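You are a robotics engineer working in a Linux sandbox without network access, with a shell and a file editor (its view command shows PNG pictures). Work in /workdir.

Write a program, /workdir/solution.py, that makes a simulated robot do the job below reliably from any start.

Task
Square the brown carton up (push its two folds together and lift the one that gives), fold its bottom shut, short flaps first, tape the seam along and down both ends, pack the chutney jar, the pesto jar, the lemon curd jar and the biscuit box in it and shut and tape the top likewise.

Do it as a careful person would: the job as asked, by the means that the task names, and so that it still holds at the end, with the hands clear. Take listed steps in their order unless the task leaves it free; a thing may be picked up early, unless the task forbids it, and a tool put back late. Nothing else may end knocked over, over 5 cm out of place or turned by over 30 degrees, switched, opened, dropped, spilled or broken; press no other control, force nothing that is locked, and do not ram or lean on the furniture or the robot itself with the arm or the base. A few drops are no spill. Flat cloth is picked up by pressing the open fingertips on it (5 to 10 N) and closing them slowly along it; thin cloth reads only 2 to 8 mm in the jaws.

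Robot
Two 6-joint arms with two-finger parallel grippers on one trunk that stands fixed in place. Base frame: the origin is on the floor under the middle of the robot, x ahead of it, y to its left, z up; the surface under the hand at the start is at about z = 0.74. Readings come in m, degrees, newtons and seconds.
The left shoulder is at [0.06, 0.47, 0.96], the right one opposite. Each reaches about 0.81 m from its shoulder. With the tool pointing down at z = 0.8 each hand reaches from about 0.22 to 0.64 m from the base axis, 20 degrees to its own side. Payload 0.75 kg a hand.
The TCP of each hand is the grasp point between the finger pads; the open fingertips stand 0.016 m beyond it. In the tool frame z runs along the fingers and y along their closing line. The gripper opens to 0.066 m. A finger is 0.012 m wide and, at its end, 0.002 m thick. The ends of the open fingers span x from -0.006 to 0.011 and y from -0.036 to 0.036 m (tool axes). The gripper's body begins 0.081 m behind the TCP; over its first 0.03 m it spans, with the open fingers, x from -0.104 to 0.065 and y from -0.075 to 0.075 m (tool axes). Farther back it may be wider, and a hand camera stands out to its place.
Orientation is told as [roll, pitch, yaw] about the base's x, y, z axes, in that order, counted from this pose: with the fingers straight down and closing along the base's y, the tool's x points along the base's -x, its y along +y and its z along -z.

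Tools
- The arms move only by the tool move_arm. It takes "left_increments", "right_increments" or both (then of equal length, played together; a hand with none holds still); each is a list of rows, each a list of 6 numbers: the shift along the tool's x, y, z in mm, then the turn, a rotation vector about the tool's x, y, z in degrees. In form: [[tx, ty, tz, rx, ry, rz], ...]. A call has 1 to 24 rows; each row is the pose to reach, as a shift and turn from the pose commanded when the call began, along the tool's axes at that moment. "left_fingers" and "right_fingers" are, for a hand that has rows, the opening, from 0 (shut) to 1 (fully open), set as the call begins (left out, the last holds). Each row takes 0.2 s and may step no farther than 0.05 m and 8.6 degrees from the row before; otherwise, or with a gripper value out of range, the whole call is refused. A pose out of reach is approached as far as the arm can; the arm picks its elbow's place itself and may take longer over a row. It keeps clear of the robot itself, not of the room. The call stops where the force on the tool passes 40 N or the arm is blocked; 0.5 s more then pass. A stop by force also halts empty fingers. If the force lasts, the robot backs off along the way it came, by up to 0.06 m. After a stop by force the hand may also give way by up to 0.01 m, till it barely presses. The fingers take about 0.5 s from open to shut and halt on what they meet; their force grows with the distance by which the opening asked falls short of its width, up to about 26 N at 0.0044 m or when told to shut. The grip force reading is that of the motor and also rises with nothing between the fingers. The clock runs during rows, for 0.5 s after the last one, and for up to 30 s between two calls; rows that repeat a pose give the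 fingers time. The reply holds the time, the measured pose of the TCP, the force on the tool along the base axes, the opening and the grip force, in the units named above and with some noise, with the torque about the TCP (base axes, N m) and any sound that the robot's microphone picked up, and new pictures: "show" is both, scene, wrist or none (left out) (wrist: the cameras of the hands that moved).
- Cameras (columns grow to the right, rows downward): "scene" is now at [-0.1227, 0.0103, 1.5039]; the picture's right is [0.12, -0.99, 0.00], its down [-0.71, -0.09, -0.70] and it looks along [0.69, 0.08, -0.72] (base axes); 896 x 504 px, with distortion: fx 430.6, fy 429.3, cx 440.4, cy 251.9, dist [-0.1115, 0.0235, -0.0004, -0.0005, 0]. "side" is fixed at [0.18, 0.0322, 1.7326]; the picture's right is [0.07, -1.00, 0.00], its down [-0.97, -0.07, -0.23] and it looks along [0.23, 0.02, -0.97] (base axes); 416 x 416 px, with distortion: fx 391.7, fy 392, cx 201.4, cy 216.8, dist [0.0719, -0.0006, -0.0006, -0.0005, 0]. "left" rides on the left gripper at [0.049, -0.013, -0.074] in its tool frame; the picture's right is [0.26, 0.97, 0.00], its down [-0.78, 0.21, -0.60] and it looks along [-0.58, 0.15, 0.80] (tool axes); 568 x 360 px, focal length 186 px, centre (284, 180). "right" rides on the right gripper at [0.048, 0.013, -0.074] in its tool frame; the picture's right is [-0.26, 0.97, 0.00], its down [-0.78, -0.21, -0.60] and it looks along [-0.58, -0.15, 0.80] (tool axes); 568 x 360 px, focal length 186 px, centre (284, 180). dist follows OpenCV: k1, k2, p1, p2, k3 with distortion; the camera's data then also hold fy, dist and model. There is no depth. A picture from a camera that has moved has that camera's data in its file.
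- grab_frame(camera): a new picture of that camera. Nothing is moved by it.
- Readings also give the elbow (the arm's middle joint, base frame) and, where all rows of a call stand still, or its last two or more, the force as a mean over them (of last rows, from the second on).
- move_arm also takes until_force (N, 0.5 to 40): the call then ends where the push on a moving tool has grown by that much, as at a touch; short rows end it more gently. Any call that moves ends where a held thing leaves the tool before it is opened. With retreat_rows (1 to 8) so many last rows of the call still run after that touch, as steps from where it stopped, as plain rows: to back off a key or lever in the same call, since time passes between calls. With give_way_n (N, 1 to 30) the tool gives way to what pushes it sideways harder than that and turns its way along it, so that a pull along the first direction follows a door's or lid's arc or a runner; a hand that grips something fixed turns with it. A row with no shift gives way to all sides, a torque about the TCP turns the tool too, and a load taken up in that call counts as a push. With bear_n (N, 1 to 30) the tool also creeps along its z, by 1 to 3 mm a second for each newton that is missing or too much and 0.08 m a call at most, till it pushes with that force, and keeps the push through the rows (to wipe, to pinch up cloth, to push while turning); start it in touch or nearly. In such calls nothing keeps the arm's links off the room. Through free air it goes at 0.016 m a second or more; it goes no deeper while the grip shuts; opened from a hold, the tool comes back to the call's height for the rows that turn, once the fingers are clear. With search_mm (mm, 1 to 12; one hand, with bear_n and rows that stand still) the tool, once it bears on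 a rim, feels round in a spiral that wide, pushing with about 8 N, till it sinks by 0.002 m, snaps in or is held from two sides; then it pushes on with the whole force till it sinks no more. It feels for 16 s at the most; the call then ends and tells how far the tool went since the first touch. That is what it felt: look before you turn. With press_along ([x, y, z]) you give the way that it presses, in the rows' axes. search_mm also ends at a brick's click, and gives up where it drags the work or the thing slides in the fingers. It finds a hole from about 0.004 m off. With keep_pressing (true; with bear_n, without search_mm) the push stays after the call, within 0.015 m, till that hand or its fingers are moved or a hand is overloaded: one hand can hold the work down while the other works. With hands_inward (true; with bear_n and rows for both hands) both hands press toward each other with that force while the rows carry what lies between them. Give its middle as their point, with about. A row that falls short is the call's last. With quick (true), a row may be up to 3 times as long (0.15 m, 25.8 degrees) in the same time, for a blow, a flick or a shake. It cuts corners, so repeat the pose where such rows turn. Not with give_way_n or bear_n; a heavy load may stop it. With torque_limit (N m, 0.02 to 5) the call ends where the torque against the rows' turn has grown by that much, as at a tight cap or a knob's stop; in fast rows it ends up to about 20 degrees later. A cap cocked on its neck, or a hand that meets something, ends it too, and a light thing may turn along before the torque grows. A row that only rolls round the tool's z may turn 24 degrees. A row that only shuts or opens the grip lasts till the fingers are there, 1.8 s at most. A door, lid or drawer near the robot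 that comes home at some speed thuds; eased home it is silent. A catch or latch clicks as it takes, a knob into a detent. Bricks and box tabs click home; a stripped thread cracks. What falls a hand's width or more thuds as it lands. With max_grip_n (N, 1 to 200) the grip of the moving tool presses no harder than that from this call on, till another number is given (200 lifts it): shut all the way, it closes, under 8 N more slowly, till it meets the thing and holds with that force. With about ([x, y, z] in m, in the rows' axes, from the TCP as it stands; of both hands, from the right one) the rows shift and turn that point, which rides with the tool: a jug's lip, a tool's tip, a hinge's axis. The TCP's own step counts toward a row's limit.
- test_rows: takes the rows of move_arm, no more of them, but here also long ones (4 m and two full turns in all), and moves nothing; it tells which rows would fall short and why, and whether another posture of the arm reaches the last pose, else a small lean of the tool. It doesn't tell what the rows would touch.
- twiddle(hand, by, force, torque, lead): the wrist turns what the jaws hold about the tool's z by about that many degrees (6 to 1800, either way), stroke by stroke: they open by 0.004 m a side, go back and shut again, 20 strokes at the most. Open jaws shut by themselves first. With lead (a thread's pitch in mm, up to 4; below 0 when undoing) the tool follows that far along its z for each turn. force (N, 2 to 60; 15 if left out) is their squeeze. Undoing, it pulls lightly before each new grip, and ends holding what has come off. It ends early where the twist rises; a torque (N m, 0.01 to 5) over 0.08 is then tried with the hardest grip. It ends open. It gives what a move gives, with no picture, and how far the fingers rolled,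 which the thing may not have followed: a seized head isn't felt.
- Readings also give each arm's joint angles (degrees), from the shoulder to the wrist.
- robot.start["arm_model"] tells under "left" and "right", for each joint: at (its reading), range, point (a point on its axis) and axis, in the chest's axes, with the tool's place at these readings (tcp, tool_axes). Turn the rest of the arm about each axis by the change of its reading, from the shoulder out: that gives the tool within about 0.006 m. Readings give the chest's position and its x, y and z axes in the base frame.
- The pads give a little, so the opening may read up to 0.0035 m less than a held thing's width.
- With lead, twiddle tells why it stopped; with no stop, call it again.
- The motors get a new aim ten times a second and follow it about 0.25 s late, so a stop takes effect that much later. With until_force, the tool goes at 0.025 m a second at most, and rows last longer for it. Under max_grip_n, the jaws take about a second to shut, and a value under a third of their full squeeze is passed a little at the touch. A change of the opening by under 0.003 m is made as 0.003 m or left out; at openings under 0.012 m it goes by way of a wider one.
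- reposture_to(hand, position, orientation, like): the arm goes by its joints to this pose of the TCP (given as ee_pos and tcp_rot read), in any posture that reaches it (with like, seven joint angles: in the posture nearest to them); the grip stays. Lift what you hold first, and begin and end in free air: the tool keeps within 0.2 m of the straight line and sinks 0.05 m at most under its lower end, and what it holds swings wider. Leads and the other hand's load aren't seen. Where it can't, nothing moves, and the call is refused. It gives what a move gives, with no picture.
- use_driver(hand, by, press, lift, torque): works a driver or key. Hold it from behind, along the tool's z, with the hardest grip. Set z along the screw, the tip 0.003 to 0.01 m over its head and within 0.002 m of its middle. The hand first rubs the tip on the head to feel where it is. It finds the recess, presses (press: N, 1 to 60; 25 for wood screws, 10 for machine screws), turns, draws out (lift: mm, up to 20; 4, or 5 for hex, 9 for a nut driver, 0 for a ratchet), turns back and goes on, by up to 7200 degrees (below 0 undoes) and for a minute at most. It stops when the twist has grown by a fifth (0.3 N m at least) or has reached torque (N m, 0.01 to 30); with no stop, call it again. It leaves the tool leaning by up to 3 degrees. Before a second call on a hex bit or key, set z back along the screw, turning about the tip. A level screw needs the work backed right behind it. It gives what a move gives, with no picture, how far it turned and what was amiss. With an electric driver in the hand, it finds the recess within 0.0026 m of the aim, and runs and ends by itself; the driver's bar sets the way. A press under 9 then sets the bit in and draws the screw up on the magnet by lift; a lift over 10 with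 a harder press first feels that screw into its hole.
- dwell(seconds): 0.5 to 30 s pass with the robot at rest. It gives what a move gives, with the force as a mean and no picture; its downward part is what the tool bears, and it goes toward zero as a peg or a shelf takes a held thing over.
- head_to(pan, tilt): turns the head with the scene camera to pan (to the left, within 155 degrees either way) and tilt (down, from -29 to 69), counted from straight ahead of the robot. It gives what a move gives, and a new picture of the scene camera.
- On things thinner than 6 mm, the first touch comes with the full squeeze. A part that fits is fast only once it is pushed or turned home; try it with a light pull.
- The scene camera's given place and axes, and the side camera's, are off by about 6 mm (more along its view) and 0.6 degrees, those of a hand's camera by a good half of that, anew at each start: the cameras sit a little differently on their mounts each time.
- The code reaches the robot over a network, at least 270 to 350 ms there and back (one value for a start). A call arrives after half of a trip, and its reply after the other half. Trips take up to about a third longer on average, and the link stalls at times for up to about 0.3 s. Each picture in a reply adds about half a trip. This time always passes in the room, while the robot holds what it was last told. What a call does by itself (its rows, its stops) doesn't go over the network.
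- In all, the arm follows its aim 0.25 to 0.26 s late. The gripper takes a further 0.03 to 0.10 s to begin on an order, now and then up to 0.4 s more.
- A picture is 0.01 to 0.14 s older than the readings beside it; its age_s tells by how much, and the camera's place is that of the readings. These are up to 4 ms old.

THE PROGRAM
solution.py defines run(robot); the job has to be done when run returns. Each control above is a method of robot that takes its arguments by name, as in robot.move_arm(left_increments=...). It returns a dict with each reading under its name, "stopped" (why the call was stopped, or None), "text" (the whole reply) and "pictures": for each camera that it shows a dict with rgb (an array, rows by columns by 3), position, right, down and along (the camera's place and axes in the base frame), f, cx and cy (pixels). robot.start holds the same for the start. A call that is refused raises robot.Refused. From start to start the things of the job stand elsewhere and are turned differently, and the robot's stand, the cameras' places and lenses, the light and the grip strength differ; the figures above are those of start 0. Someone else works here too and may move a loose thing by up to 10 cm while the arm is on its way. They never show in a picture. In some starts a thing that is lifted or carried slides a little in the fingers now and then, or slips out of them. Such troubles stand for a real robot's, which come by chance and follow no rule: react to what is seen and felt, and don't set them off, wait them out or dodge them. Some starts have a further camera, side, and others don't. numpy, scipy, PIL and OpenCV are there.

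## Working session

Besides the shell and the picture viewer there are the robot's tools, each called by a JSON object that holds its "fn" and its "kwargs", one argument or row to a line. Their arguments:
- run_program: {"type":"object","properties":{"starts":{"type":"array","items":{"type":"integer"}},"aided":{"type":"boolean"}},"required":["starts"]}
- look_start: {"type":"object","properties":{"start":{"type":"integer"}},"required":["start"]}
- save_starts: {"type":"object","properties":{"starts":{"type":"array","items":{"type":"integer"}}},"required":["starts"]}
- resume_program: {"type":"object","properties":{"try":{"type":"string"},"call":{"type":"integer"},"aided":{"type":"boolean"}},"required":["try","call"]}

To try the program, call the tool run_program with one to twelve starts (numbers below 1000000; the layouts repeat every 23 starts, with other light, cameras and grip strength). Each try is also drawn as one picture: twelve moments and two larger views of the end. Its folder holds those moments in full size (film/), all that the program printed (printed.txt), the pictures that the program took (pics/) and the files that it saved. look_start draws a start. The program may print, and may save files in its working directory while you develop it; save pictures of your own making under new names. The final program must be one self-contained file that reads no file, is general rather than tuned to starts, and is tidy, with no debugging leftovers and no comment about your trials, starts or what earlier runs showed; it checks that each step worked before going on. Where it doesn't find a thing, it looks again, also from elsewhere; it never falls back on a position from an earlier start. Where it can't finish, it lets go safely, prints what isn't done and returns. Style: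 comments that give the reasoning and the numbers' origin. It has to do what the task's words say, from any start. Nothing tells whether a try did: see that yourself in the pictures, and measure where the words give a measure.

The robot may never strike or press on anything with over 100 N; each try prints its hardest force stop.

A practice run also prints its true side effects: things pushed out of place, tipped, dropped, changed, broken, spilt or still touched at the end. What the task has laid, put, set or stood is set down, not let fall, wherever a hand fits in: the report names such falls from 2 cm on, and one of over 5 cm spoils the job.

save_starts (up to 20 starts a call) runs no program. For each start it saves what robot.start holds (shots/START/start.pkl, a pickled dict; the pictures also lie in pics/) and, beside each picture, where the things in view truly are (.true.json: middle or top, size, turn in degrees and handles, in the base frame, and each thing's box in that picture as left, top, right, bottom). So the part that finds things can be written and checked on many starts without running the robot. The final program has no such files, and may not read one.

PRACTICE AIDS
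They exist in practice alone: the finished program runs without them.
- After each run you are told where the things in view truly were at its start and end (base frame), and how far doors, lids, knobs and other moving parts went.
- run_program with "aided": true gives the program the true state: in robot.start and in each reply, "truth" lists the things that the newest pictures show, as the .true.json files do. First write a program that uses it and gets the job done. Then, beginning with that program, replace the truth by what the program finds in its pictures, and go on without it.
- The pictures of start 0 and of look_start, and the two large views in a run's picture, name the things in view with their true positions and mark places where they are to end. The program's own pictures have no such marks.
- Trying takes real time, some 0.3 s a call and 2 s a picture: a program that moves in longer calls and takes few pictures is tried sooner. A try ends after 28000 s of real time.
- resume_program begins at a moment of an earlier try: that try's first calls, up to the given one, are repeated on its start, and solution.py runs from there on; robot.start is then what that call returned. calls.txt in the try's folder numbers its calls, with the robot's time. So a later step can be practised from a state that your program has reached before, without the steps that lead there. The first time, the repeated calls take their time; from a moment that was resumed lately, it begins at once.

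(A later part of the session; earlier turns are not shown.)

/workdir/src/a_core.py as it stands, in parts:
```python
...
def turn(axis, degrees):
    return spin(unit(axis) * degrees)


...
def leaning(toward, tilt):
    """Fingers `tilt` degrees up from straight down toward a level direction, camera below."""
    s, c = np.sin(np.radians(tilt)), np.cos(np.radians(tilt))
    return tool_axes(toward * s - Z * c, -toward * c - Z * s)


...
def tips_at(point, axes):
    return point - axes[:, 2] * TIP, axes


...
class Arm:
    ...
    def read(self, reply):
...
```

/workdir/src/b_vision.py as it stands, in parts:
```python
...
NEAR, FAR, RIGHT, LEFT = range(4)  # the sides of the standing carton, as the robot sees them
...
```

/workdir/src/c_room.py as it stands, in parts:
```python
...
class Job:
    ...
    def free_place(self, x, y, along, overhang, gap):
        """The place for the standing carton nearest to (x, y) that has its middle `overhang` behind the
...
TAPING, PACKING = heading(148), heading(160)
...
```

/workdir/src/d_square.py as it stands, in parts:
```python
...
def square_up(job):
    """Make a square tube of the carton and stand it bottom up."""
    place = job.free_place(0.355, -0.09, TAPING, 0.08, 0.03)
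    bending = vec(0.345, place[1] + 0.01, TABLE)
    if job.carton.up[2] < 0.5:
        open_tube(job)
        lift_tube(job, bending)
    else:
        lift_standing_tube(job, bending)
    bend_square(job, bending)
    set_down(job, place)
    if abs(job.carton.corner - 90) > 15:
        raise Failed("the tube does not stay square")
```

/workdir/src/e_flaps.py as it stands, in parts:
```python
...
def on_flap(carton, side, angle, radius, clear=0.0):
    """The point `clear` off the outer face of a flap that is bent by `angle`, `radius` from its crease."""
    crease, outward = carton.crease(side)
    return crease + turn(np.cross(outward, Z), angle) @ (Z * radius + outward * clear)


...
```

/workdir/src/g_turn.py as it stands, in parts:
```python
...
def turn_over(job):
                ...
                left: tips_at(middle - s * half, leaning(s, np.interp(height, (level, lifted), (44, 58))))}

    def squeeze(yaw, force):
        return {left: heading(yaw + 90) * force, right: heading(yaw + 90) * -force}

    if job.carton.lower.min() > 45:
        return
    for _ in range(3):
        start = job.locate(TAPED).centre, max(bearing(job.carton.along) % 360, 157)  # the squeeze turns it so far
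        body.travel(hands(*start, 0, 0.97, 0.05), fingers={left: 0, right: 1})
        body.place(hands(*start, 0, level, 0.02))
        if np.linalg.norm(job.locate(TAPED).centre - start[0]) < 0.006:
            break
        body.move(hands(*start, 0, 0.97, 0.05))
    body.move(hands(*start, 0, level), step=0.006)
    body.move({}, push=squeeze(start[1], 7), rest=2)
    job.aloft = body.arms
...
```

```bash
cd /workdir && cat src/f_tape.py src/z_run.py
```

```text
# ----------------------------------------------------------------------------
# Taping.  Lifted by the front of its handle, the gun swings nose down between the pads till the handle's tail
# rests against the gripper, after 46 to 54 degrees.  That is its seat.
# ----------------------------------------------------------------------------
SEAT = 49.0


def seated(seat):
    """The held gun in the tool's frame: its axes (nose, left, the roller's axle) and the middle of its roller."""
    axes = turn(Y, -seat) @ np.diag([1.0, -1.0, -1.0])
    return axes, axes @ vec(0.202, -0.033, 0.011)


def holds_gun(arm):
    return 0.018 < arm.gap < 0.04  # the handle reads 22 mm, and more when it is askew


def gun_grasp(arm, gun, lift=0.0):
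    """The hand on the lying gun's handle, or on the way up from it, on which the roller stays put.

    The hand leans a little to keep the wrist bent, and turns off the handle's line where the wrist's range ends.
    """
    front, nose = gun
    point = flat(front) - nose * 0.03
    for skew in sorted(range(-14, 15), key=abs):
        way = turn(Z, skew) @ nose
        axes = tool_axes(leaning(way, 8)[:, 2], way)
        low, high = (arm.postures(arm.within_reach((point + Z * (TABLE + z), axes)))[0] for z in (0.026, 0.25))
        if min(room(low - arm.offsets), room(high - arm.offsets)) > 3.5 and low[5] * high[5] > 0:
            return point + nose * np.interp(lift, (0.03, 0.12), (0, 0.04)) + Z * (TABLE + 0.026 + lift), axes
    raise Failed("the right hand cannot reach the tape gun")


def take_gun(job):
    body, right = job.body, job.body.right
    for _ in range(4):
        body.travel({right: ASIDE}, fingers={right: 1})
        job.seek_gun()
        body.travel({right: (gun_grasp(right, job.gun)[0] + Z * 0.17, gun_grasp(right, job.gun)[1])})
        found = find_gun(job.eyes.look("right"), job.gun[0], 0.2)
        if found is None or np.linalg.norm(flat(found[0] - job.gun[0])) > 0.025:
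            continue
        job.gun = found
        point, axes = gun_grasp(right, found)
        body.travel({right: (point + Z * 0.05, axes)})
        body.place({right: (point, axes)}, step=0.012)
        body.grip({right: 0}, max_grip_n=11)  # in a hard grip it would not swing
        if holds_gun(right):
            job.gun_home = job.gun_home or found
            right.load = 2.0, seated(SEAT)[1] / 2
            with contextlib.suppress(Stopped):
                body.move({right: [gun_grasp(right, found, lift) for lift in (0.06, 0.12, 0.22)]}, step=0.012, rest=3)
            body.grip({right: 0}, max_grip_n=200)
            if holds_gun(right):
                right.nose = seated(SEAT)[1]
                return
        right.load = 0.0, Z
        body.grip({right: 1}, max_grip_n=200)
        body.move({right: (flat(right.goal[0]) + Z * 0.95, right.goal[1])})
    raise Failed("the right hand does not get hold of the tape gun")


def return_gun(job):
    body, right = job.body, job.body.right
    body.travel({right: gun_grasp(right, job.gun_home, 0.22)})
    right.nose, right.load = Z * TIP, (0.0, Z)
    body.move({right: [gun_grasp(right, job.gun_home, lift) for lift in (0.12, 0.06, 0.002)]}, step=0.01)
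    body.grip({right: 1})
    job.gun, job.gun_home = job.gun_home, None
    body.move({right: right.shifted(Z * 0.15)})
    body.travel({right: PARKED})


def roller_at(carton, seat, along, height, slope, roll=0.0):
    """The hand's pose that has the roller's middle `along` the seam and `height` over the shut flaps.

    The handle stands `slope` degrees up from the way of travel; `roll` turns the gun about the seam.
    """
    a, s = carton.along, carton.side
    gun, roller = seated(seat)
    nose = -turn(s, -slope) @ a
    axes = turn(a, roll) @ np.column_stack([nose, np.cross(s, nose), s]) @ gun.T
    return carton.lid + a * along + Z * height - axes @ roller, axes


def find_seat(job, seat):
    """See where the held gun's tape is, from a guess of the seat: a degree of swing moves it by 3 mm.

    The tape is a band 48 mm wide, with a log ratio of red to blue of 1.3 where card has 0.7.
    """
    point, axes = job.body.right.pose
    gun, roller = seated(seat)
    nose, left, axle = (axes @ gun).T
    colours = job.eyes.look().strip(point + axes @ roller - left * 0.01 - nose * 0.012, -nose, axle, 0.025)
    tint = np.clip(np.median(colours[..., 0] - colours[..., 2], 0), 0.4, 1.3)
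    band = np.correlate(tint, np.repeat((-1 / 16, 0, 1 / 45, 0, -1 / 16), (8, 4, 45, 4, 8)), "valid")
    if band.max() < 0.45 or band.argmax() in (0, len(band) - 1):
        return None
    return seat - (band.argmax() - len(band) // 2) / 3.2


def lay_tape(job):
    """Lay the tape up the far wall, along the seam and down the near wall, and cut it there.

    The roller (12 mm radius) touches a wall 115 mm from the middle.  The gun lays tape only while its handle
    is within 110 degrees of the way of travel and the roller presses with some 5 N; every 20 mm are heard to
    rip off the roll.
    """
    body = job.body
    left, right = body.arms
    carton = squared(job.locate(HELD, guess=job.carton.but(upper=90)))
    a, s = carton.along, carton.side
    point, axes = roller_at(carton, SEAT, -0.145, 0.02, 112, -14)
    body.travel({right: (point + s * 0.13, axes)}, rest=2)
    seat = find_seat(job, SEAT)
    if seat is None:
        raise Failed("the tape gun does not sit in the hand as it should")
    right.nose = seated(seat)[1]

    def roll(*stages, push=None, step=0.005):
        body.move({right: [roller_at(carton, seat, *stage) for stage in stages]}, step=step, swing=3,
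                  push=None if push is None else {right: push})

    # On the far wall a steady push pries the jaws open, so the tape is dabbed on, with the handle as flat as
    # the arm allows: with the wrist more than 0.52 m out, a weak shoulder no longer lifts the gun.  The harder
    # the dab, the farther the roller sinks.
    for slope in range(136, 110, -2):
        pose = roller_at(carton, seat, -0.13, -0.02, slope, -14)
        if right.span(pose) < 0.57 and np.linalg.norm(flat(backed(pose, HAND)[0] - right.shoulder)) < 0.52:
            break
    roll((-0.14, -0.038, slope, -14), step=0.02)
    body.place({right: roller_at(carton, seat, -0.13, -0.038, slope, -14)})
    for height in (-0.038, -0.021, -0.002):
        for force, sink in ((6, 0), (8, 0.004), (9, 0.009)):
            roll((-0.128, height + sink, slope, -14), push=0 * Z, step=0.01)
            body.heard.clear()
            roll((-0.112, height + sink, slope, -14), push=a * force, step=0.03)
            if body.heard:
                break
    roll((-0.125, 0.002, slope, -14), push=0 * Z)
    roll((-0.118, 0.025, slope - 12, -14), (-0.085, 0.024, 84))  # pressed down sooner, it catches on the edge
    seat = find_seat(job, seat) or seat  # hard dabs swing the gun
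    body.place({right: roller_at(carton, seat, -0.085, 0.024, 84)})
    body.heard.clear()
    roll((-0.085, 0.008, 84), push=-Z * 4)
    roll((-0.005, 0.008, 100))
    if body.heard.count("rip") < 2:
        raise Failed("the tape does not take")

    # Half taped, the flaps stay shut: the left hand leaves the seam and holds the carton by its left edge.
    body.move({left: [left.shifted(Z * 0.03 + a * 0.01), left.shifted(Z * 0.05 + a * 0.05 - s * 0.08),
                      left.shifted(Z * 0.05 + a * 0.05 - s * 0.16)]}, push={left: 0 * Z}, step=0.015)
    point, axes = tips_at(on_flap(carton, LEFT, 90, 0.019, 0.002) - a * 0.04, leaning(s, 50))
    body.travel({left: (point + Z * 0.04 - s * 0.05, axes)})
    body.place({left: (point + Z * 0.02, axes)})
    body.move({left: (point, axes)}, push={left: -Z * 8}, step=0.006)

    roll((0.03, 0.008, 85), (0.06, 0.008, 65), (0.095, 0.008, 47))
    roll((0.13, 0.010, 33), push=-Z)
    # The pressed roller hangs a centimetre and more below its goal.  On the low, upright carton the gripper is
    # rolled up to clear the robot's platform down to a depth of 36 mm; on the high one down, to spare the shoulder.
    deepest, lean = (0.036, 8) if carton.lower.min() > 45 else (0.04, -8)
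    roll((0.135, 0.0, 16, lean), push=0 * Z)
    for depth in np.arange(0.002, 0.04, 0.005):
        roll((0.111, -depth, 16, lean), push=-a * 5)
        if (carton.lid - right.pose[0] - right.pose[1] @ right.nose)[2] > deepest - 0.003 or right.lag[2] < -0.001:
            break
    roll((0.113, -depth - 0.008, 21, lean))
    roll((0.115, -depth - 0.008, 55))  # the blade meets the tape at about 48 degrees
    roll((0.145, -depth, 52), (0.145, 0.06, 60), push=0 * Z, step=0.01)
    body.move({right: right.shifted(s * 0.2 + Z * 0.05)})
    body.move({left: [left.shifted(Z * 0.03), left.shifted(Z * 0.1 - s * 0.08)]}, push={left: 0 * Z}, step=0.012)
    body.travel({left: PARKED})


def taped(view, start, along, across, length):
    """Whether tape lies on every 20 mm of a line: 8 to 18 mm from it, the colour is not that of 30 to 42 mm."""
    colours = view.strip(start, along, across, length)
    cells = colours.reshape(-1, 20, *colours.shape[1:])[:, 6:14].mean(1)
    aside = abs(np.arange(cells.shape[1]) - cells.shape[1] // 2)
    change = cells[:, (aside >= 8) & (aside <= 18)].mean(1) - cells[:, (aside >= 30) & (aside <= 42)].mean(1)
    return np.linalg.norm(change, axis=1).min() > 0.07


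def check_tape(job):
    """Whether tape runs along the whole seam and 40 mm down either end.  The far one takes the hand's camera."""
    body, right = job.body, job.body.right
    carton = squared(job.locate(TAPED, guess=job.carton.but(upper=90)))
    a, s = carton.along, carton.side
    near, far = (carton.lid + a * (LENGTH / 2 + BOARD) * sign for sign in (1, -1))
    scene = job.eyes.look()
    back = unit(s * 0.5 - a)
    body.travel({right: tips_at(far + back * 0.11 + Z * 0.05, leaning(-back, -15))}, fingers={right: 1})
    hand = job.eyes.look("right")
    body.travel({right: PARKED})
    return taped(scene, far + a * BOARD, a, s, LENGTH) and taped(scene, near, -Z, s, 0.04) and taped(hand, far, -Z, s, 0.04)


def seal(job):
    """Fold the upper end shut and tape it, or do what is left of that after a mishap."""
    if job.locate(STANDING).lower.min() < 45:
        if abs(job.carton.corner - 90) > 15:
            square_up(job)
    elif job.carton.upper.max() < 10:
        draw_aside(job)
    if not (is_shut(job.carton) and check_tape(job)):
        for step in (fold_flaps, take_gun, lay_tape, return_gun):
            step(job)
        if not check_tape(job):
            raise Failed("the tape does not cover the seam and both ends")


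# ----------------------------------------------------------------------------
# The job.
# ----------------------------------------------------------------------------
def let_go(job):
    """Set down whatever is held, and bring the hands clear."""
    body = job.body
    left, right = body.arms
    for arm in body.arms:
        arm.take_stock()
        arm.lost = True  # an overloaded arm gives way without saying so
    if job.aloft:
        arms, job.aloft = job.aloft, ()
        body.feel(dict.fromkeys(arms, -Z), 0.12, lag=0.005)
    if job.carried:
        put_back(job)
    gun = job.gun_home and holds_gun(right)
    if gun:
        side = job.carton.side
        body.move({right: [right.shifted(Z * 0.05 + side * 0.05), right.shifted(Z * 0.09 + side * 0.18)]}, step=0.012)
    else:
        right.nose, right.load = Z * TIP, (0.0, Z)
    free = [left] if gun else body.arms
    body.move({}, fingers={arm: 0.5 if holds_card(arm) else min(arm.gap / 0.066, 1) for arm in free}, rest=3)
    low = [arm for arm in free if arm.tips[2] < 1.0]
    if low:
        body.move({arm: [backed(arm.goal, 0.03), (flat(backed(arm.goal, 0.05)[0]) + Z * 1.02, arm.goal[1])] for arm in low},
                  step=0.015)
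    for arm in free:
        body.travel({arm: PARKED})
    if gun:
        return_gun(job)


def look_again(job, stage):
    """Find out what a mishap has made of the carton."""
    carton = job.carton
    if stage is square_up:
        upright = standing(carton.centre, unit(flat(carton.along)))
        job.relocate(*((lying(*flat_frame(carton), corner), LYING) for corner in (2, 28)),
                     *((upright.but(corner=corner), STANDING) for corner in (30, 60, 85)))
    elif stage is turn_over:
        job.relocate((carton, TAPED), (standing(carton.centre, carton.along, shut=True), STANDING))
    elif stage is not get_ready:
        sprung = np.minimum(carton.upper, 50), (50, 50, 0, 0), (80, 80, 40, 0), (80, 80, 45, 45), 90, -22
        job.relocate(*((carton.but(upper=upper), STANDING) for upper in (carton.upper, *sprung)))


STAGES = ((get_ready, "finding the things"), (square_up, "squaring the carton up"),
          (seal, "shutting and taping the bottom"), (turn_over, "turning the carton upright"),
          (spread_flaps, "spreading the top flaps"), (pack, "packing"), (seal, "shutting and taping the top"))
TRIES = 4


def see_through(job, stage, name):
    """Do a stage, beginning it anew after a mishap.  Tells whether it is done."""
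    mishaps = Failed, job.body.robot.Refused
    for attempt in range(TRIES):
        try:
            if attempt:
                look_again(job, stage)
            stage(job)
            return True
        except mishaps as mishap:
            print(f"While {name}: {mishap}.")
        for _ in range(TRIES):
            with contextlib.suppress(*mishaps):
                let_go(job)
                break
    return False


def run(robot):
    job = Job(robot)
    for index, (stage, name) in enumerate(STAGES):
        if not see_through(job, stage, name):
            print("Not done: " + ", ".join(name for _, name in STAGES[index:]) + ".")
            return
    print("The carton is packed, shut and taped.")
```

```bash
cd /workdir && cat src/h_pack.py src/b_vision2.py
```

```text
# ----------------------------------------------------------------------------
# Packing, by the left hand.
# ----------------------------------------------------------------------------
# Places in the carton: along and across from its middle, then the hand's heading from the seam's, its tilt and
# its roll.  Found by a search for the widest gap (9 mm) between things, fingers, gripper and boards.
JAR_SLOTS = (-0.059, -0.015, -37, 12, -7), (-0.021, 0.034, -95, 21, -1), (0.059, 0.033, -93, 15, 9)
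BISCUIT_SLOT = 0.022, -0.033, 1, -1, -9
DEPTH = 0.018  # of the fingertips below a thing's top


class Thing:
    """A jar, or with `way` for its long direction the biscuit box; `top` is the middle of its top."""

    def __init__(self, top, way=None):
        self.top, self.way = top, way
        self.jar = way is None
        self.width, self.height = JAR if self.jar else BISCUITS

    def near(self, other, within):
        return self.jar == other.jar and np.linalg.norm(self.top - other.top) < within

    def posts(self):
        ends = [self.top] if self.jar else np.linspace(self.top - self.way * 0.025, self.top + self.way * 0.025, 3)
        return posts(ends, 0.027, self.top[2])


def things_in(job, view, around, half):
    """The things near `around` that are not in the carton."""
    found = [*map(Thing, find_jars(view, around, half)), *(Thing(*box) for box in find_biscuits(view, around, half))]
    return [thing for thing in found if (abs((thing.top - job.carton.centre) @ job.carton.axes)[:2] > (0.11, 0.085)).any()]


def sight_things(job):
    """The things still to pack, nearest to the left shoulder first.

    A thing counts once two pictures agree on its place; a pattern on the table shifts between them.
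    """
    left, middle = job.body.left, job.tray.mean(0)
    things, seen, packed = [], [], sum(thing.jar for thing in job.packed)
    for swing, back in ((0, 0.14), (25, 0.1), (0, 0.2), (-25, 0.1), (0, 0.05), (25, 0.18)):
        out = turn(Z, swing) @ unit(flat(middle - left.shoulder))
        job.body.travel({left: tips_at(flat(middle) - out * back + Z * 1.0, leaning(out, 10))}, fingers={left: 1})
        found = things_in(job, job.eyes.look("left"), middle, 0.27)
        for thing in found:
            if any(thing.near(other, 0.007) for other in seen):
                things = [other for other in things if not thing.near(other, 0.04)] + [thing]
        seen += found
        if len(things) + len(job.packed) >= 4 and sum(thing.jar for thing in things) + packed == 3:
            break
    return sorted(things, key=lambda thing: np.linalg.norm(thing.top - left.shoulder))


def holding(top, out, tilt):
    return tips_at(top - Z * DEPTH, leaning(out, tilt))


def elbow_room(job, pose, others):
    obstacles = np.vstack([posts([], 0, 0), *(other.posts() for other in others)])
    return min(0.012, *(leeway(job.body.left, (pose[0] + Z * up, pose[1]), obstacles, job.carton) for up in (0, 0.03)))


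def thing_grasp(job, thing, tilt, others):
    """How good the best way to take a thing is, and the hand's heading and tilt for it: as near to `tilt` as may be."""
    out = bearing(thing.top - job.body.left.shoulder)
    yaws = range(-60, 61, 10) if thing.jar else [wrap(bearing(thing.way) - out, 180)]
    return max((elbow_room(job, holding(thing.top, heading(out + yaw), lean), others)
                - 0.0004 * abs(lean - tilt) - 0.00003 * abs(yaw - 10), out + yaw, lean)
               for yaw in yaws for lean in range(tilt - 6, 58, 3))


def take_thing(job, thing, tilt, others):
    """Look again from ever closer, and grip.  Returns the hand's heading and tilt."""
    body, left = job.body, job.body.left
    _, yaw, lean = thing_grasp(job, thing, tilt, others)
    for stand_off in (0.09, 0.05):
        point, axes = holding(thing.top, heading(yaw), lean)
        over = point + unit(Z - axes[:, 2]) * stand_off, axes
        body.travel({left: over}, fingers={left: 1})
        body.settle(left)
        seen = [other for other in things_in(job, job.eyes.look("left"), thing.top, 0.08) if thing.near(other, 0.025)]
        if not seen:
            raise Failed("a thing is no longer where it was")
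        thing.top, thing.way = seen[0].top, seen[0].way
        if not thing.jar:
            yaw += wrap(bearing(thing.way) - yaw, 180)
    body.move({left: holding(thing.top, heading(yaw), lean)}, step=0.012)
    body.grip({left: 0}, max_grip_n=200 if thing.jar else 12)  # a hard grip would dent the biscuit box
    job.carried = thing, left.goal
    check_hold(left, thing)
    return yaw, lean


def check_hold(arm, thing):
    if abs(arm.gap + 0.0015 - thing.width) > 0.004:
        raise Failed("the left hand has no proper hold of what it is to pack")


def stand(job):
    """Let go of the thing that the left hand has stood on the tray."""
    body, left = job.body, job.body.left
    body.grip({left: 1}, max_grip_n=200)
    job.carried = None
    body.move({left: left.shifted(unit(Z - left.goal[1][:, 2]) * 0.06)})


def put_back(job):
    """Bring the carried thing back to where it was taken, if it is still in the hand."""
    body, left = job.body, job.body.left
    thing, (point, axes) = job.carried
    if left.gap > thing.width / 2:
        if np.linalg.norm(left.goal[0] - point) > 0.02:
            body.move({left: [(flat(left.goal[0]) + Z * 1.0, left.goal[1]), (flat(point) + Z * 1.0, axes)]}, step=0.015)
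            body.place({left: (point + Z * 0.03, axes)}, step=0.015)
            body.feel({left: -Z}, 0.04, lag=0.003)
    stand(job)


def bring_nearer(job, thing, yaw, lean, tilt, others):
    """A far thing is only reached with a slanting hand: stand it on the tray's emptied part to take it anew."""
    body, left = job.body, job.body.left
    obstacles = np.vstack([posts([], 0, 0), *(other.posts() for other in others)])

    def merit(top):
        return min(thing_grasp(job, Thing(top, thing.way), tilt, others)[0], distance(top[None] - Z, obstacles) - 0.035,
                   elbow_room(job, holding(top, heading(yaw), lean), others))

    top = max(flat(midline(job.tray, 0.12, 9)) + Z * thing.top[2], key=merit)
    body.move({left: [left.shifted(Z * 0.02), holding(top + Z * 0.02, heading(yaw), lean)]}, step=0.02)
    body.move({left: holding(top, heading(yaw), lean)}, step=0.008)
    stand(job)
    thing.top = top


def put_in(job, thing, slot):
    """Carry the held thing over the spread flaps and set it down in its place."""
    body, left = job.body, job.body.left
    along, across, yaw, tilt, roll = slot

    def hand(up):
        carton = squared(job.carton)
        lean = carton.axes @ turn(Z, yaw) @ turn(X, roll)
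        floor = TABLE + 2 * BOARD + 0.001 + thing.width / 2 * abs(np.sin(np.radians(roll)))
        foot = flat(carton.centre) + carton.axes @ vec(along, across, floor + up)
        return tips_at(foot + lean @ Z * (thing.height - DEPTH), lean @ leaning(-X, tilt))

    middle = flat(job.carton.centre)
    near = unit(flat(left.shoulder - middle))
    body.move({left: [left.shifted(Z * 0.04), left.shifted(Z * 0.1 + unit(flat(left.shoulder - left.tips)) * 0.03)]}, step=0.015)
    check_hold(left, thing)
    body.move({left: [(middle + near * 0.22 + Z * 1.0, left.goal[1]), (middle + near * 0.08 + Z * 1.0, hand(0)[1])]}, step=0.02)
    middle = flat(job.locate(STANDING).centre)
    body.move({left: (middle * 0.3 + flat(hand(0)[0]) * 0.7 + Z * 0.95, hand(0)[1])}, step=0.015)
    body.place({left: hand(0.085)}, step=0.012)
    check_hold(left, thing)
    body.move({left: hand(0.012)}, step=0.01)
    body.feel({left: -Z}, 0.024, lag=0.003)
    body.grip({left: min(1, (thing.width + 0.009) / 0.066)}, max_grip_n=200)
    job.packed.append(thing)
    job.carried = None
    body.move({left: [left.shifted(Z * 0.02 - left.goal[1][:, 2] * 0.02), ((middle + flat(hand(0)[0])) / 2 + Z * 0.94, hand(0)[1]),
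                      (middle + near * 0.08 + Z * 0.97, hand(0)[1])]}, step=0.012)
    body.move({left: (middle + near * 0.18 + Z * 1.02, hand(0)[1])})


def pack_next(job):
    things = sight_things(job)
    if not things:
        raise Failed("not all things to pack are to be seen")
    thing, *others = things
    slot = JAR_SLOTS[sum(other.jar for other in job.packed)] if thing.jar else BISCUIT_SLOT
    yaw, lean = take_thing(job, thing, slot[3], others)
    if lean > slot[3] + 6:
        bring_nearer(job, thing, yaw, lean, slot[3], others)
        take_thing(job, thing, slot[3], others)
    put_in(job, thing, slot)


def pack(job):
    while len(job.packed) < 4:
        pack_next(job)
    job.body.travel({job.body.left: PARKED})


# ----------------------------------------------------------------------------
# The other things.  Each is sought in a plan: the picture as it would fall on the level of the thing's top.
# ----------------------------------------------------------------------------
TRAY_FLOOR = TABLE + 0.004
JAR = vec(0.052, 0.069)  # width between the jaws, height
BISCUITS = vec(0.045, 0.06)


class Plan:
    """A square of `half` metres around `centre` at 1 mm a pixel; rows run along x, columns along y."""

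    def __init__(self, view, centre, half):
        self.half = round(half * 1000)
        self.centre = centre
        cells = np.indices((2 * self.half + 1,) * 2).reshape(2, -1).T
        pixels = view.project(self.point(cells)).reshape(2 * self.half + 1, -1, 2)
        self.log = np.log(np.nan_to_num(view.sample(view.rgb, pixels)) + 6)
        self.red, self.green, self.blue = np.moveaxis(self.log, 2, 0)

    def point(self, cells):
        return self.centre + (np.asarray(cells) - self.half) / 1000 @ np.eye(3)[:2]

    def blobs(self, mask, least):
        """Middle, long direction, length and width of each patch of at least `least` square millimetres."""
        labels, count = ndimage.label(cv2.morphologyEx(mask.astype(np.uint8), cv2.MORPH_OPEN, np.ones((3, 3))))
        for label in 1 + np.flatnonzero(np.bincount(labels.ravel(), minlength=count + 1)[1:] >= least):
            points = self.point(np.argwhere(labels == label))
            way = np.linalg.eigh(np.cov(points.T))[1][:, 2]
            across = np.cross(Z, way)
            ends = np.percentile(points @ np.column_stack([way, across]), (0.5, 99.5), axis=0)
            yield way * ends[:, 0].mean() + across * ends[:, 1].mean() + Z * self.centre[2], way, *(ends[1] - ends[0])


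def best_cell(score):
    return np.array(np.unravel_index(score.argmax(), score.shape))


def find_jars(view, around, half):
    """The middles of the lids: even discs of 24 mm radius, golden or glaring, with an edge all round."""
    plan = Plan(view, flat(around) + Z * (TRAY_FLOOR + JAR[1]), half)
    smooth = cv2.GaussianBlur(plan.log, (0, 0), 1)

    def step(way, inner, outer):
        ends = [cv2.warpAffine(smooth, np.column_stack([np.eye(2), way[:2] * radius]), smooth.shape[:2])
                for radius in (inner, outer)]
        change = np.linalg.norm(ends[1] - ends[0], axis=2)
        return change / (change + 0.2)

    ways = [heading(angle) for angle in range(0, 360, 15)]
    edges = np.sort([step(way, 22, 26) for way in ways], axis=0)
    rough = np.mean([step(way, 14, 18) for way in ways[::2]], axis=0)
    tint, orange = plan.red - plan.blue, plan.red - plan.green
    gold = (tint > 0.2) & (orange > -0.12) & (orange < 0.33 * tint) | (plan.green > np.log(225))
    score = (edges.mean(0) + edges[:8].mean(0) - rough) / 2 * cv2.blur(gold.astype(np.float32), (31, 31)) ** 2
    found = []
    while score.max() > 0.36:
        cell = best_cell(score)
        found.append(plan.point(cell))
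        cv2.circle(score, cell[::-1].tolist(), 45, 0, -1)
    return found


def find_biscuits(view, around, half):
    """Middle and long direction of the biscuit box's top: pale, with a dark frame of 39 by 72 mm round its name.

    Glare and blur take most of the frame's contrast, so only its shape counts.
    """
    plan = Plan(view, flat(around) + Z * (TRAY_FLOOR + BISCUITS[1]), half)
    pale = (plan.red - plan.blue < 0.28) & (plan.green - plan.red < 0.1) & (plan.blue > np.log(100))
    layers = np.dstack([cv2.GaussianBlur(plan.blue, (0, 0), 1), pale]).astype(np.float32)
    rows, columns = abs(np.mgrid[-39:40, -20:21])
    frame = np.exp(-(np.maximum(rows - 36, columns - 19.3) / 3) ** 2)
    pattern = -np.float32(frame + 0.25 * np.exp(-(rows / 9) ** 2 - (columns / 13) ** 2))

    def match(yaw):
        turning = cv2.getRotationMatrix2D((plan.half,) * 2, -yaw, 1)
        light, white = cv2.split(cv2.warpAffine(layers, turning, layers.shape[:2]))
        steps = []
        for axis, size, edge in ((0, (30, 3), 36), (1, (3, 62), 19)):
            line = cv2.blur(light, size)
            steps += [np.roll(line, sign * (edge - 7), axis) - np.roll(line, sign * edge, axis) for sign in (1, -1)]
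        shape = np.pad(cv2.matchTemplate(light, pattern, cv2.TM_CCOEFF_NORMED), ((39, 39), (20, 20)))
        score = shape * np.clip(np.min(steps, 0) / 0.04, 0, 1) * cv2.blur(white, (29, 61)) ** 2
        cell = best_cell(score)
        return score.max(), yaw, (cv2.invertAffineTransform(turning) @ (*cell[::-1], 1))[::-1]

    rough = max(map(match, range(-90, 90, 6)), key=lambda entry: entry[0])[1]
    score, yaw, cell = max(map(match, range(rough - 4, rough + 5)), key=lambda entry: entry[0])
    return [(plan.point(cell), heading(yaw))] if score > 0.73 else []


def find_tray(view):
    """Points round the rim of the green tray."""
    plan = Plan(view, vec(0.5, 0.15, TABLE + 0.01), 0.36)
    green = (plan.green - plan.red > 0.15) & (plan.green - plan.blue > 0.05)
    green = ndimage.binary_opening(green, iterations=2)
    labels = ndimage.label(ndimage.maximum_filter(green, 61))[0] * green  # what stands on it cuts it in pieces
    cells = np.argwhere(labels == 1 + np.bincount(labels.ravel(), minlength=2)[1:].argmax())
    return rim(plan.point(cv2.boxPoints(cv2.minAreaRect(cells.astype(np.float32))))) if len(cells) > 3000 else None


def rim(corners):
    return np.vstack([np.linspace(a, b, 20) for a, b in zip(corners, np.roll(corners, 1, 0))])


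def find_gun(view, around, half):
    """The front end of the tape gun's red handle (21 by 131 mm) and the way from there to its nose.

    The roll's red hub tells which end is the front.  From afar the handle's flank shows too, so it is
    sought at half its height; from close above, at its top.
    """
    plan = Plan(view, flat(around) + Z * (TABLE + (0.04 if view.arm else 0.029)), half)
    blobs = list(plan.blobs((plan.red - plan.green > 0.33) & (plan.green - plan.blue < 0.5 * (plan.red - plan.green)), 600))
    for (middle, way, length, width), (hub, *_) in itertools.permutations(blobs, 2):
        if 0.11 < length < 0.175 and width < 0.07 and 0.08 < abs((hub - middle) @ way) < 0.17:
            way = way * np.sign((hub - middle) @ way)
            return middle + way * (length / 2 if view.arm else 0.066), way
    return None


def find_table_edge(view):
    """How far ahead the table begins: coming toward the robot, the first darkening right across it."""
    plan = Plan(view, vec(0.25, -0.1, TABLE), 0.3)
    pale = np.where(plan.red - plan.blue < 0.25, plan.blue, np.nan)
    drop = np.nanmedian(pale[238:388] - plan.blue[230:380], axis=1)
    return plan.point((234 + np.flatnonzero(drop > 0.2).max(initial=0), 0))[0]
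```

```bash
cd /workdir && cat dev/t1.py && cat dev/x.py && cat dev/w.py && cat mk.sh
```

```text
exec(open('/workdir/dev/dry.py').read())
for l in map(int,sys.argv[2:]):
    print('######',l); j=FakeJob(l); w=sys.argv[1]
    if 'q' in w: play(j,square_up)
    j.carton=standing(j.free_place(0.355, -0.09, TAPING, 0.08, 0.03)+vec(float(os.environ.get('DX',0)),0,0),heading(float(os.environ.get('YAW',148))))
    if 'b' in w: play(j,seal)
    j.carton=j.carton.but(upper=90)
    if 'f' in w: play(j,turn_over,spread_flaps)
    j.carton=standing(j.free_place(0.34, -0.055+max(0,j.edge-.28), PACKING, 0.06, 0.015),PACKING,True).but(upper=-26)
    if 'p' in w: play(j,pack)
    if 't' in w: play(j,seal)
WATCH=()
def marked(name):
    f=globals()[name]
    def g(job,*a):
        job.mark(name+"'"*sum(t.rstrip("'")==name for t in job.hist)); return f(job,*a)
    g.__name__=name; globals()[name]=g; return f,g
_m=dict(marked(n) for n in 'get_ready square_up lift_tube fold_flaps fold_short_flaps fold_left_flap take_gun lay_tape check_tape turn_over spread_flaps pack let_go'.split())
STAGES=tuple((_m.get(s,s),n) for s,n in STAGES)
def print(*a):
    e=sys.exc_info()[1]
    log('**',JOB.body.n,*a,*(['%s:%d'%(f.name,f.lineno) for f in traceback.extract_tb(e.__traceback__)[1:] if f.name!='g'] if e else [])); builtins.print(*a)
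def run(robot,resume=None):
    """resume=(run, mark, index of the stage, steps to finish that stage with)"""
    global JOB; JOB=job=Job(robot); first=0
    try:
        if resume:
            job.restore(*resume[:2]); first=resume[2]
            if len(resume)>3:
                try:
                    for s in resume[3]: s(job)
                    first+=1
                except Failed as e: print(e); let_go(job); look_again(job,STAGES[first][0])
        for stage,name in STAGES[first:LAST]:
            if not see_through(job,stage,name): print('NOT DONE',name); break
        else: print('ALL DONE')
    except Exception as e: print('CRASH',repr(e))
    job.mark('end'); job.peek('end')
    if QUIET: job.body.call('head_to',pan=150,tilt=-25)
LAST=None; QUIET=True
WATCH=('lay_tape',)
#!/bin/bash
cd /workdir; cat src/*.py dev/hooks.py "$@" > solution.py; python3 -m py_compile solution.py
```

```bash
cd /workdir && cat dev/dry.py | head -120; ls dev; ls runs | tail -30
```

```text
"""dry.py LAYOUT step,step,... : play steps offline with perfect tracking and perfect guesses"""
import glob,os,sys
for f in sorted(glob.glob('/workdir/src/*.py')): exec(compile(open(f).read(),f,'exec'))
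exec(open('/workdir/dev/hooks.py').read())
from scipy.spatial import cKDTree
np.set_printoptions(precision=3,suppress=True,linewidth=200)
def jp(q): return ' '.join('%4.0f'%x for x in q) if q is not None else 'none'
def _box(x,y,z,d=.012):
    g=[np.linspace(a,b,int(abs(b-a)/d)+2) for a,b in(x,y,z)]; P=np.stack(np.meshgrid(*g,indexing='ij'),-1).reshape(-1,3)
    return P[np.any([np.isclose(P[:,i],e) for i,r in enumerate((x,y,z)) for e in r],0)]
def handpts(arm): return np.vstack([_box((-.023,.023),(-.075,.075),(-.111,-.081)),_box((-.104,-.04),(-.022,.022),(-.13,-.085)),_box((.037,.065),(.013*arm.sign-.013,.013*arm.sign+.013),(-.088,-.06)),_box((-.035,.035),(-.035,.035),(-.22,-.111))])
def fingerpts(g):
    P=[]
    for z in np.linspace(.016,-.081,12):
        t=(.016-z)/.075; w=.002+.03*min(t*1.2,1); x=.006+.014*min(t,1)
        P+=[(i,sg*(g/2+j),z) for sg in(1,-1) for i in(-x,0,x) for j in np.linspace(0,w,4)]
    return np.array(P)
def gunpts():
    P=[(e,n,z) for e in np.linspace(-.153,-.033,12) for n in(-.03,-.006) for z in(-.012,.012)]
    P+=[(.04+.051*np.cos(t),.0115+.051*np.sin(t),z) for t in np.linspace(0,6.28,24) for z in(-.025,0,.025)]
    return (np.array(P)-(.141,-.0505,0))@GUN_AXES.T+ROLLER
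def boxd(P,B):
    m,ax,h=B; d=np.abs(np.einsum('bij,nbj->nbi',ax,P[:,None]-m))-h
    return (np.linalg.norm(np.maximum(d,0),axis=2)+np.minimum(d.max(2),0)).min()
def mom(R,q):
    e,w,(t,ax)=R.chain(q); u=unit(flat(w-R.shoulder)); x=lambda v:(v-R.shoulder)@u
    return .79*x(e)*.7+.74*x(e+(w-e)*.63)+.9*x(w+ax[:,2]*.09)+R.load[0]/10*x(t+ax@R.load[1])
VERBOSE=False; SEATED=float(os.environ.get('SEAT',49))
class FakeBody(_Body):
    def __init__(s,job):
        s.job=job; s.left,s.right=s.arms=Arm('left'),Arm('right'); s.T={}; s.heard=type('H',(),dict(clear=lambda *a:0,count=lambda *a:9))(); s.n=0; s.time=0; s.tr={a:[] for a in s.arms}; s.open={a:.066 for a in s.arms}; s.HP={a:handpts(a) for a in s.arms}
        for a in s.arms:
            a.joints=a.told_joints=PARKED; a.told=a.pose=a.chain(a.joints)[2]; a.gap=.0035; a.force=np.zeros(3); a.lose_command()
            def aim(pose,a=a,f=Arm.aim):
                q0=a.goal_joints; r=f(a,pose); s.tr[a].append((a.goal_joints,np.abs(a.goal_joints-q0).max())); return r
            a.aim=aim
    def reposture(s,a,q): a.joints=a.told_joints=q; a.told=a.pose=a.chain(q)[2]; a.lose_command(); a.lost=False
    def send(s,rows,fingers=None,**o):
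        for a,f in (fingers or {}).items(): s.open[a]=.066*f; a.gap=.022 if 'gun' in where() else getattr(s,'width',.0035) if f==0 else .066*f
        n=max(len(s.tr[a]) for a in s.arms); cl={a:{} for a in s.arms}; hh=9; s.time+=n*.2+1; s.n+=1; j=s.job; ob=j.obstacles() if where().split(':')[0] not in('take_thing','put_in','bring_nearer') else np.vstack([posts([],0,0)]+[t.posts() for t in sorted([t for t in j.things if t not in j.packed],key=lambda t:np.linalg.norm(t.top-s.left.shoulder))[1:]]); B=j.carton.boards()
        for i in range(n):
            PP=[]
            for a in s.arms:
                p,R=a.chain(s.tr[a][min(i,len(s.tr[a])-1)][0] if s.tr[a] else a.goal_joints)[2]
                P=p+s.HP[a]@R.T; gun=a.nose[0]>.05
                if gun: P=np.vstack([P,p+gunpts()@R.T])
                PP.append(np.vstack([P,p+fingerpts(s.open[a])@R.T]))
                if s.tr[a]:
                    for k,v in dict(box=boxd(P[::2],B),plat=np.maximum(P[:,0]-.2,P[:,2]-.825).min(),obst=distance(P[::2],ob),table=P[:,2].min()-.74).items(): cl[a][k]=min(v,cl[a].get(k,9))
            hh=min(hh,cKDTree(PP[0]).query(PP[1])[0].min())
        for a in rows:
            a.pose=a.goal; a.joints=a.told_joints=a.goal_joints; a.sent=rows[a][-1]; t=s.tr[a]; s.tr[a]=[]
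            if not t: continue
            w=min(room(q) for q,_ in t),min(abs(q[4]) for q,_ in t),max(d for _,d in t),min(np.hypot(*(a.chain(q)[1]-a.shoulder)[:2]) for q,_ in t)
            sp=max(np.linalg.norm(a.chain(q)[1]-a.shoulder) for q,_ in t); mo=max(mom(a,q) for q,_ in t); bad=mo>float(os.environ.get('MO',1.03)) or (sp>float(os.environ.get('SP',9))) or w[0]<6 or w[1]<20 or w[2]>17 or w[3]<.135 or hh<.012 or min(cl[a].values())<float(os.environ.get('BAD',.008))
            if (bad or VERBOSE) and len(t)>1: print(where(),a.name[0],jp(a.joints),ii(a.tips,1000),'room %.0f q5 %.0f step %.0f rad %.2f'%w,'sp %.0f m%.2f'%(sp*1000,mo),'hh %.3f'%hh if hh<.03 else '',*['%s %.3f'%kv for kv in cl[a].items() if kv[1]<float(os.environ.get('CL',.02))])
    def call(s,*a,**k): return dict(text='',stopped=None)
    def feel(s,ways,reach,*a,**k): s.move({a:a.shifted(w*reach*.4) for a,w in ways.items()}); return list(ways)
class FakeJob(_Job):
    def __init__(s,layout):
        s.body=FakeBody(s); s.eyes=type('E',(),dict(look=lambda *a:None))(); globals()['find_gun']=lambda *a:s.gun
        s.edge,s.tray,s.gun,fl,s.sq=pickle.load(open('/workdir/v/layouts.pkl','rb'))[layout]; s.carton=lying(*fl); s.packed=[]; s.gun_home=s.carried=None
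        import json; T={}
        for f in glob.glob('/workdir/shots/%d/pics/*.true.json'%layout):
            d=json.load(open(f)); T.update({t['name']:t for t in d['things']})
        s.things=[Thing(flat(t['centre'])+Z*t['foot_top_z'][1],None if 'jar' in n else heading(t['yaw']+90)) for n,t in T.items() if 'jar' in n or 'biscuit' in n]
        globals()['things_in']=lambda job,v,around,half:[t for t in s.things if t not in s.packed and np.abs(t.top-around)[:2].max()<half]
        globals()['taped']=lambda *a:True; globals()['find_seat']=lambda job,c:SEATED; globals()['check_hold']=globals()['check_shut']=lambda *a:None
    def locate(s,doubt,*hands,guess=None,**k): s.carton=guess or s.carton; return s.carton
    def survey(s): pass
    def seek_gun(s): pass
    def peek(s,*a): pass
    def mark(s,*a): pass
def play(job,*steps):
    for st in steps:
        try: st(job); print('== %s done t %.0f'%(st.__name__,job.body.time))
        except Failed as e: print('FAILED',e,*['%s:%d'%(f.name,f.lineno) for f in traceback.extract_tb(e.__traceback__)[1:]]); return
an1.py
an10.py
an11.py
an12.py
an13.py
an14.py
an15.py
an16.py
an17.py
an18.py
an19.py
an2.py
an20.py
an21.py
an22.py
an23.py
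an3.py
an4.py
an5.py
an6.py
an7.py
an8.py
an9.py
cal.py
cam.py
dry.py
e1.py
e10.py
e11.py
e12.py
e13.py
e14.py
e15.py
e2.py
e3.py
e4.py
e5.py
e6.py
e7.py
e8.py
e9.py
fit.py
gun0.py
hooks.py
lay.py
lib.py
mom.py
mont.py
mv.py
p1.py
p1r.py
p2.py
p3.py
p4.py
pack.py
pic.py
plan.py
q1.py
q2.py
q3.py
q4.py
q5.py
q6.py
q7.py
q8.py
q9.py
r1.py
r2.py
r3.py
r4.py
r5.py
r6.py
r7.py
r8.py
s1.py
t.py
t1.py
t2.py
t3.py
t4.py
t5.py
t6.py
t7.py
t8.py
t9.py
u1.py
u2.py
u3.py
view.py
vis.py
w.py
x.py
zone.py
102_start5
102_start7
103_start10
103_start24
103_start25
103_start27
103_start29
103_start3
103_start31
103_start5
104_start5
105_start5
106_start5
107_start5
108_start5
109_start5
110_start5
111_start47
111_start48
111_start49
111_start52
111_start53
111_start57
111_start62
111_start67
112_start52
113_start52
114_start52
115_start48
116_start48
```

```bash
cd /workdir && python3 - <<'E'
import re
p='src/d_square.py'; s=open(p).read()
s=s.replace("job.free_place(0.355, -0.09, TAPING, 0.08, 0.03)","job.free_place(0.365, -0.09, TAPING, 0.08, 0.03)"); open(p,'w').write(s)
p='dev/t1.py'; s=open(p).read()
s=s.replace("0.355, -0.09","0.365, -0.09"); open(p,'w').write(s)
p='src/g_turn.py'; s=open(p).read()
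s=s.replace("% 360, 157)","% 360, 160)"); open(p,'w').write(s)
p='src/f_tape.py'; s=open(p).read()
s=s.replace("tips_at(on_flap(carton, LEFT, 90, 0.019, 0.002) - a * 0.04, leaning(s, 50))","tips_at(on_flap(carton, LEFT, 90, 0.021, 0.002) - a * 0.035, leaning(turn(Z, 16) @ s, 48))"); open(p,'w').write(s)
E
python3 dev/t1.py bft 0 2>&1 | cut -c1-170 | grep -v "^==" | head -60
```

```text
###### 0
loosen_short_flaps:73 r   51   20   87  -27   56    1 (447 -124 943) room 47 q5 56 step 6 rad 0.44 sp 505 m0.80  box 0.000
loosen_short_flaps:73 r   51   20   87   29   63  -15 (299 -31 943) room 45 q5 61 step 5 rad 0.44 sp 485 m0.78  box 0.005
fold_short_flaps:126 l   73   27   81  -36   46   61 (313 -58 942) room 43 q5 46 step 1 rad 0.47 sp 496 m0.84 hh 0.004
fold_short_flaps:126 r   48   24   74   -0   82  -10 (373 -116 953) room 43 q5 82 step 1 rad 0.47 sp 518 m0.79 hh 0.004
fold_short_flaps:126 l   74   27   84  -44   42   69 (318 -60 933) room 43 q5 42 step 4 rad 0.47 sp 491 m0.84 hh 0.005
fold_short_flaps:126 r   50   24   76   -0   81   -8 (364 -111 948) room 45 q5 81 step 1 rad 0.47 sp 515 m0.79 hh 0.005
fold_short_flaps:126 l   74   28   88  -54   38   78 (320 -62 923) room 42 q5 38 step 5 rad 0.46 sp 481 m0.84 hh 0.005
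fold_short_flaps:126 r   50   24   77    0   79   -8 (360 -108 937) room 46 q5 79 step 1 rad 0.47 sp 510 m0.79 hh 0.005
fold_short_flaps:126 l   75   29   89  -60   37   84 (321 -63 916) room 41 q5 37 step 3 rad 0.46 sp 474 m0.84 hh 0.005
fold_short_flaps:126 r   51   24   79    0   77   -7 (357 -106 926) room 46 q5 77 step 1 rad 0.47 sp 506 m0.79 hh 0.005
fold_left_flap:181 l   37   51   56   80   82  -15 (393 -44 975) room 19 q5 82 step 1 rad 0.56 sp 561 m0.99 hh 0.010
fold_left_flap:181 l   38   51   56   80   81  -15 (388 -53 970) room 19 q5 81 step 1 rad 0.56 sp 561 m1.00 hh 0.008
fold_left_flap:181 l   39   52   55   80   80  -16 (384 -60 963) room 18 q5 80 step 0 rad 0.56 sp 562 m1.00 hh 0.008
fold_left_flap:181 l   40   53   55   81   79  -16 (380 -67 955) room 17 q5 79 step 0 rad 0.56 sp 562 m1.00 hh 0.012
fold_right_flap:205 r   39   11  107   31   40   54 (382 -120 920) room 59 q5 40 step 1 rad 0.38 sp 408 m0.65  box 0.001
fold_short_flaps:126 l   78   35   80  -43   43   72 (284 -85 875) room 35 q5 43 step 1 rad 0.49 sp 499 m0.89 hh 0.010 box 0.017
fold_short_flaps:126 r   47   20   93    0   66  -11 (355 -150 884) room 50 q5 66 step 1 rad 0.43 sp 458 m0.73 hh 0.010
fold_short_flaps:126 l   77   37   80  -45   41   74 (289 -88 867) room 33 q5 41 step 1 rad 0.49 sp 501 m0.90 hh 0.005 box 0.007
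fold_short_flaps:126 r   49   20   94    0   65   -9 (346 -145 879) room 50 q5 65 step 1 rad 0.43 sp 455 m0.73 hh 0.005
fold_short_flaps:126 l   78   38   82  -54   39   83 (293 -91 858) room 32 q5 39 step 5 rad 0.49 sp 497 m0.90 hh 0.005 box 0.008
fold_short_flaps:126 r   50   21   95    0   64   -8 (338 -140 872) room 49 q5 64 step 1 rad 0.43 sp 452 m0.72 hh 0.005
fold_short_flaps:126 l   78   39   84  -64   37   93 (296 -92 847) room 31 q5 37 step 5 rad 0.49 sp 490 m0.90 hh 0.005 box 0.006
fold_short_flaps:126 r   50   22   96    0   62   -8 (334 -138 862) room 48 q5 62 step 1 rad 0.43 sp 448 m0.73 hh 0.005
fold_short_flaps:126 l   79   40   85  -68   37   97 (296 -93 843) room 30 q5 37 step 2 rad 0.48 sp 486 m0.90 hh 0.005 box 0.005 plat 0.017
fold_short_flaps:126 r   51   22   97    0   60   -7 (332 -136 850) room 48 q5 60 step 1 rad 0.43 sp 445 m0.73 hh 0.005
fold_left_flap:181 l   41   57   58   83   77  -23 (368 -74 902) room 13 q5 77 step 1 rad 0.56 sp 557 m1.01 hh 0.010
fold_left_flap:181 l   42   58   57   83   76  -23 (363 -83 897) room 12 q5 76 step 1 rad 0.56 sp 559 m1.01 hh 0.008 box 0.017
fold_left_flap:181 l   43   59   56   83   75  -23 (359 -90 890) room 11 q5 75 step 1 rad 0.56 sp 561 m1.02 hh 0.008 box 0.007
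fold_left_flap:181 l   44   61   55   84   74  -23 (355 -97 882) room 9 q5 74 step 1 rad 0.56 sp 563 m1.02 hh 0.012 box -0.001
fold_left_flap:185 l   46   60   53   73   69  -16 (349 -106 863) room 9 q5 69 step 6 rad 0.56 sp 567 m1.03 
fold_left_flap:185 l   49   59   48   55   67   -3 (347 -108 847) room 11 q5 67 step 6 rad 0.57 sp 576 m1.04 
fold_right_flap:205 r   37   13  121   46   28   34 (357 -150 847) room 57 q5 28 step 2 rad 0.34 sp 350 m0.61  box 0.003
hold_seam:226 l   46   51   49   51   73    1 (368 -74 909) room 12 q5 67 step 1 rad 0.57 sp 577 m1.04 
```

```bash
cd /workdir
cat L TR; ./L 111_start62 "==|\*\*" | cut -c1-200; ./L 111_start57 "==|\*\*" | cut -c1-220
```

```text
#!/bin/bash
# L [run-prefix] [grep pattern]
r=${1:-$(ls /workdir/runs | sort | tail -1 | cut -c1-3)}
for d in /workdir/runs/$r*/; do echo "---- $(basename $d)"; grep -E -- "${2:-.}" $d/log.txt | tail -${N:-200} | cut -c1-${W:-190}; done; date +%H:%M
#!/bin/bash
# TR run from to : trace lines joined with their truth
awk -v a=$2 -v b=$3 '/^[0-9]/{on=($1>=a&&$1<=b); if(on) printf "\n%s",$0; next} on{sub(/^ +/," "); printf "%s",$0} END{print ""}' /workdir/runs/$1/trace.txt | sed -E "s/ q5 [-0-9]+//g; s/ g(0\.[0-9]|6[56]\.[0-9])//g; ${SED:-}" | cut -c1-${W:-230}
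---- 111_start62
== get_ready call 0 t 0
== square_up call 88 t 164
== lift_tube call 151 t 261
== fold_flaps call 188 t 326
== fold_short_flaps call 207 t 359
== fold_left_flap call 229 t 394
** 243 While shutting and taping the bottom: the left flap jams, and the carton slides. seal:1823 fold_flaps:1620 fold_left_flap:1555
== let_go call 243 t 411
== check_tape call 249 t 424
== fold_flaps' call 254 t 438
** 259 While shutting and taping the bottom: stopped in row 6 (left hand): the force on the tool passed its limit at 40 N. seal:1823 fold_flaps:1622 hold_seam:1603 move:294 send:320
== let_go' call 259 t 446
== check_tape' call 266 t 454
== fold_flaps'' call 271 t 468
** 277 While shutting and taping the bottom: a long flap does not lie flat. seal:1823 fold_flaps:1622 hold_seam:1608 check_shut:1531
== let_go'' call 277 t 477
== fold_flaps''' call 283 t 486
== fold_short_flaps' call 284 t 486
== fold_left_flap' call 302 t 517
== take_gun call 347 t 580
== lay_tape call 360 t 610
** 410 While shutting and taping the bottom: the tape does not take. seal:1823 lay_tape:1766
== let_go''' call 410 t 669
** 421 NOT DONE shutting and taping the bottom
== end call 421 t 712
14:35
---- 111_start57
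== get_ready call 0 t 0
== square_up call 87 t 163
== lift_tube call 146 t 254
** 151 While squaring the carton up: out of reach. square_up:1366 lift_tube:1268 place:335 move:294 send:320
== let_go call 151 t 262
== square_up' call 158 t 274
== lift_tube' call 159 t 274
** 164 While squaring the carton up: out of reach. square_up:1366 lift_tube:1268 place:335 move:294 send:320
== let_go' call 164 t 286
== square_up'' call 171 t 298
== lift_tube'' call 172 t 298
** 177 While squaring the carton up: out of reach. square_up:1366 lift_tube:1268 place:335 move:294 send:320
== let_go'' call 177 t 310
== square_up''' call 184 t 321
== lift_tube''' call 185 t 321
** 190 While squaring the carton up: out of reach. square_up:1366 lift_tube:1268 place:335 move:294 send:320
== let_go''' call 190 t 333
** 196 NOT DONE squaring the carton up
== end call 196 t 345
14:35
```

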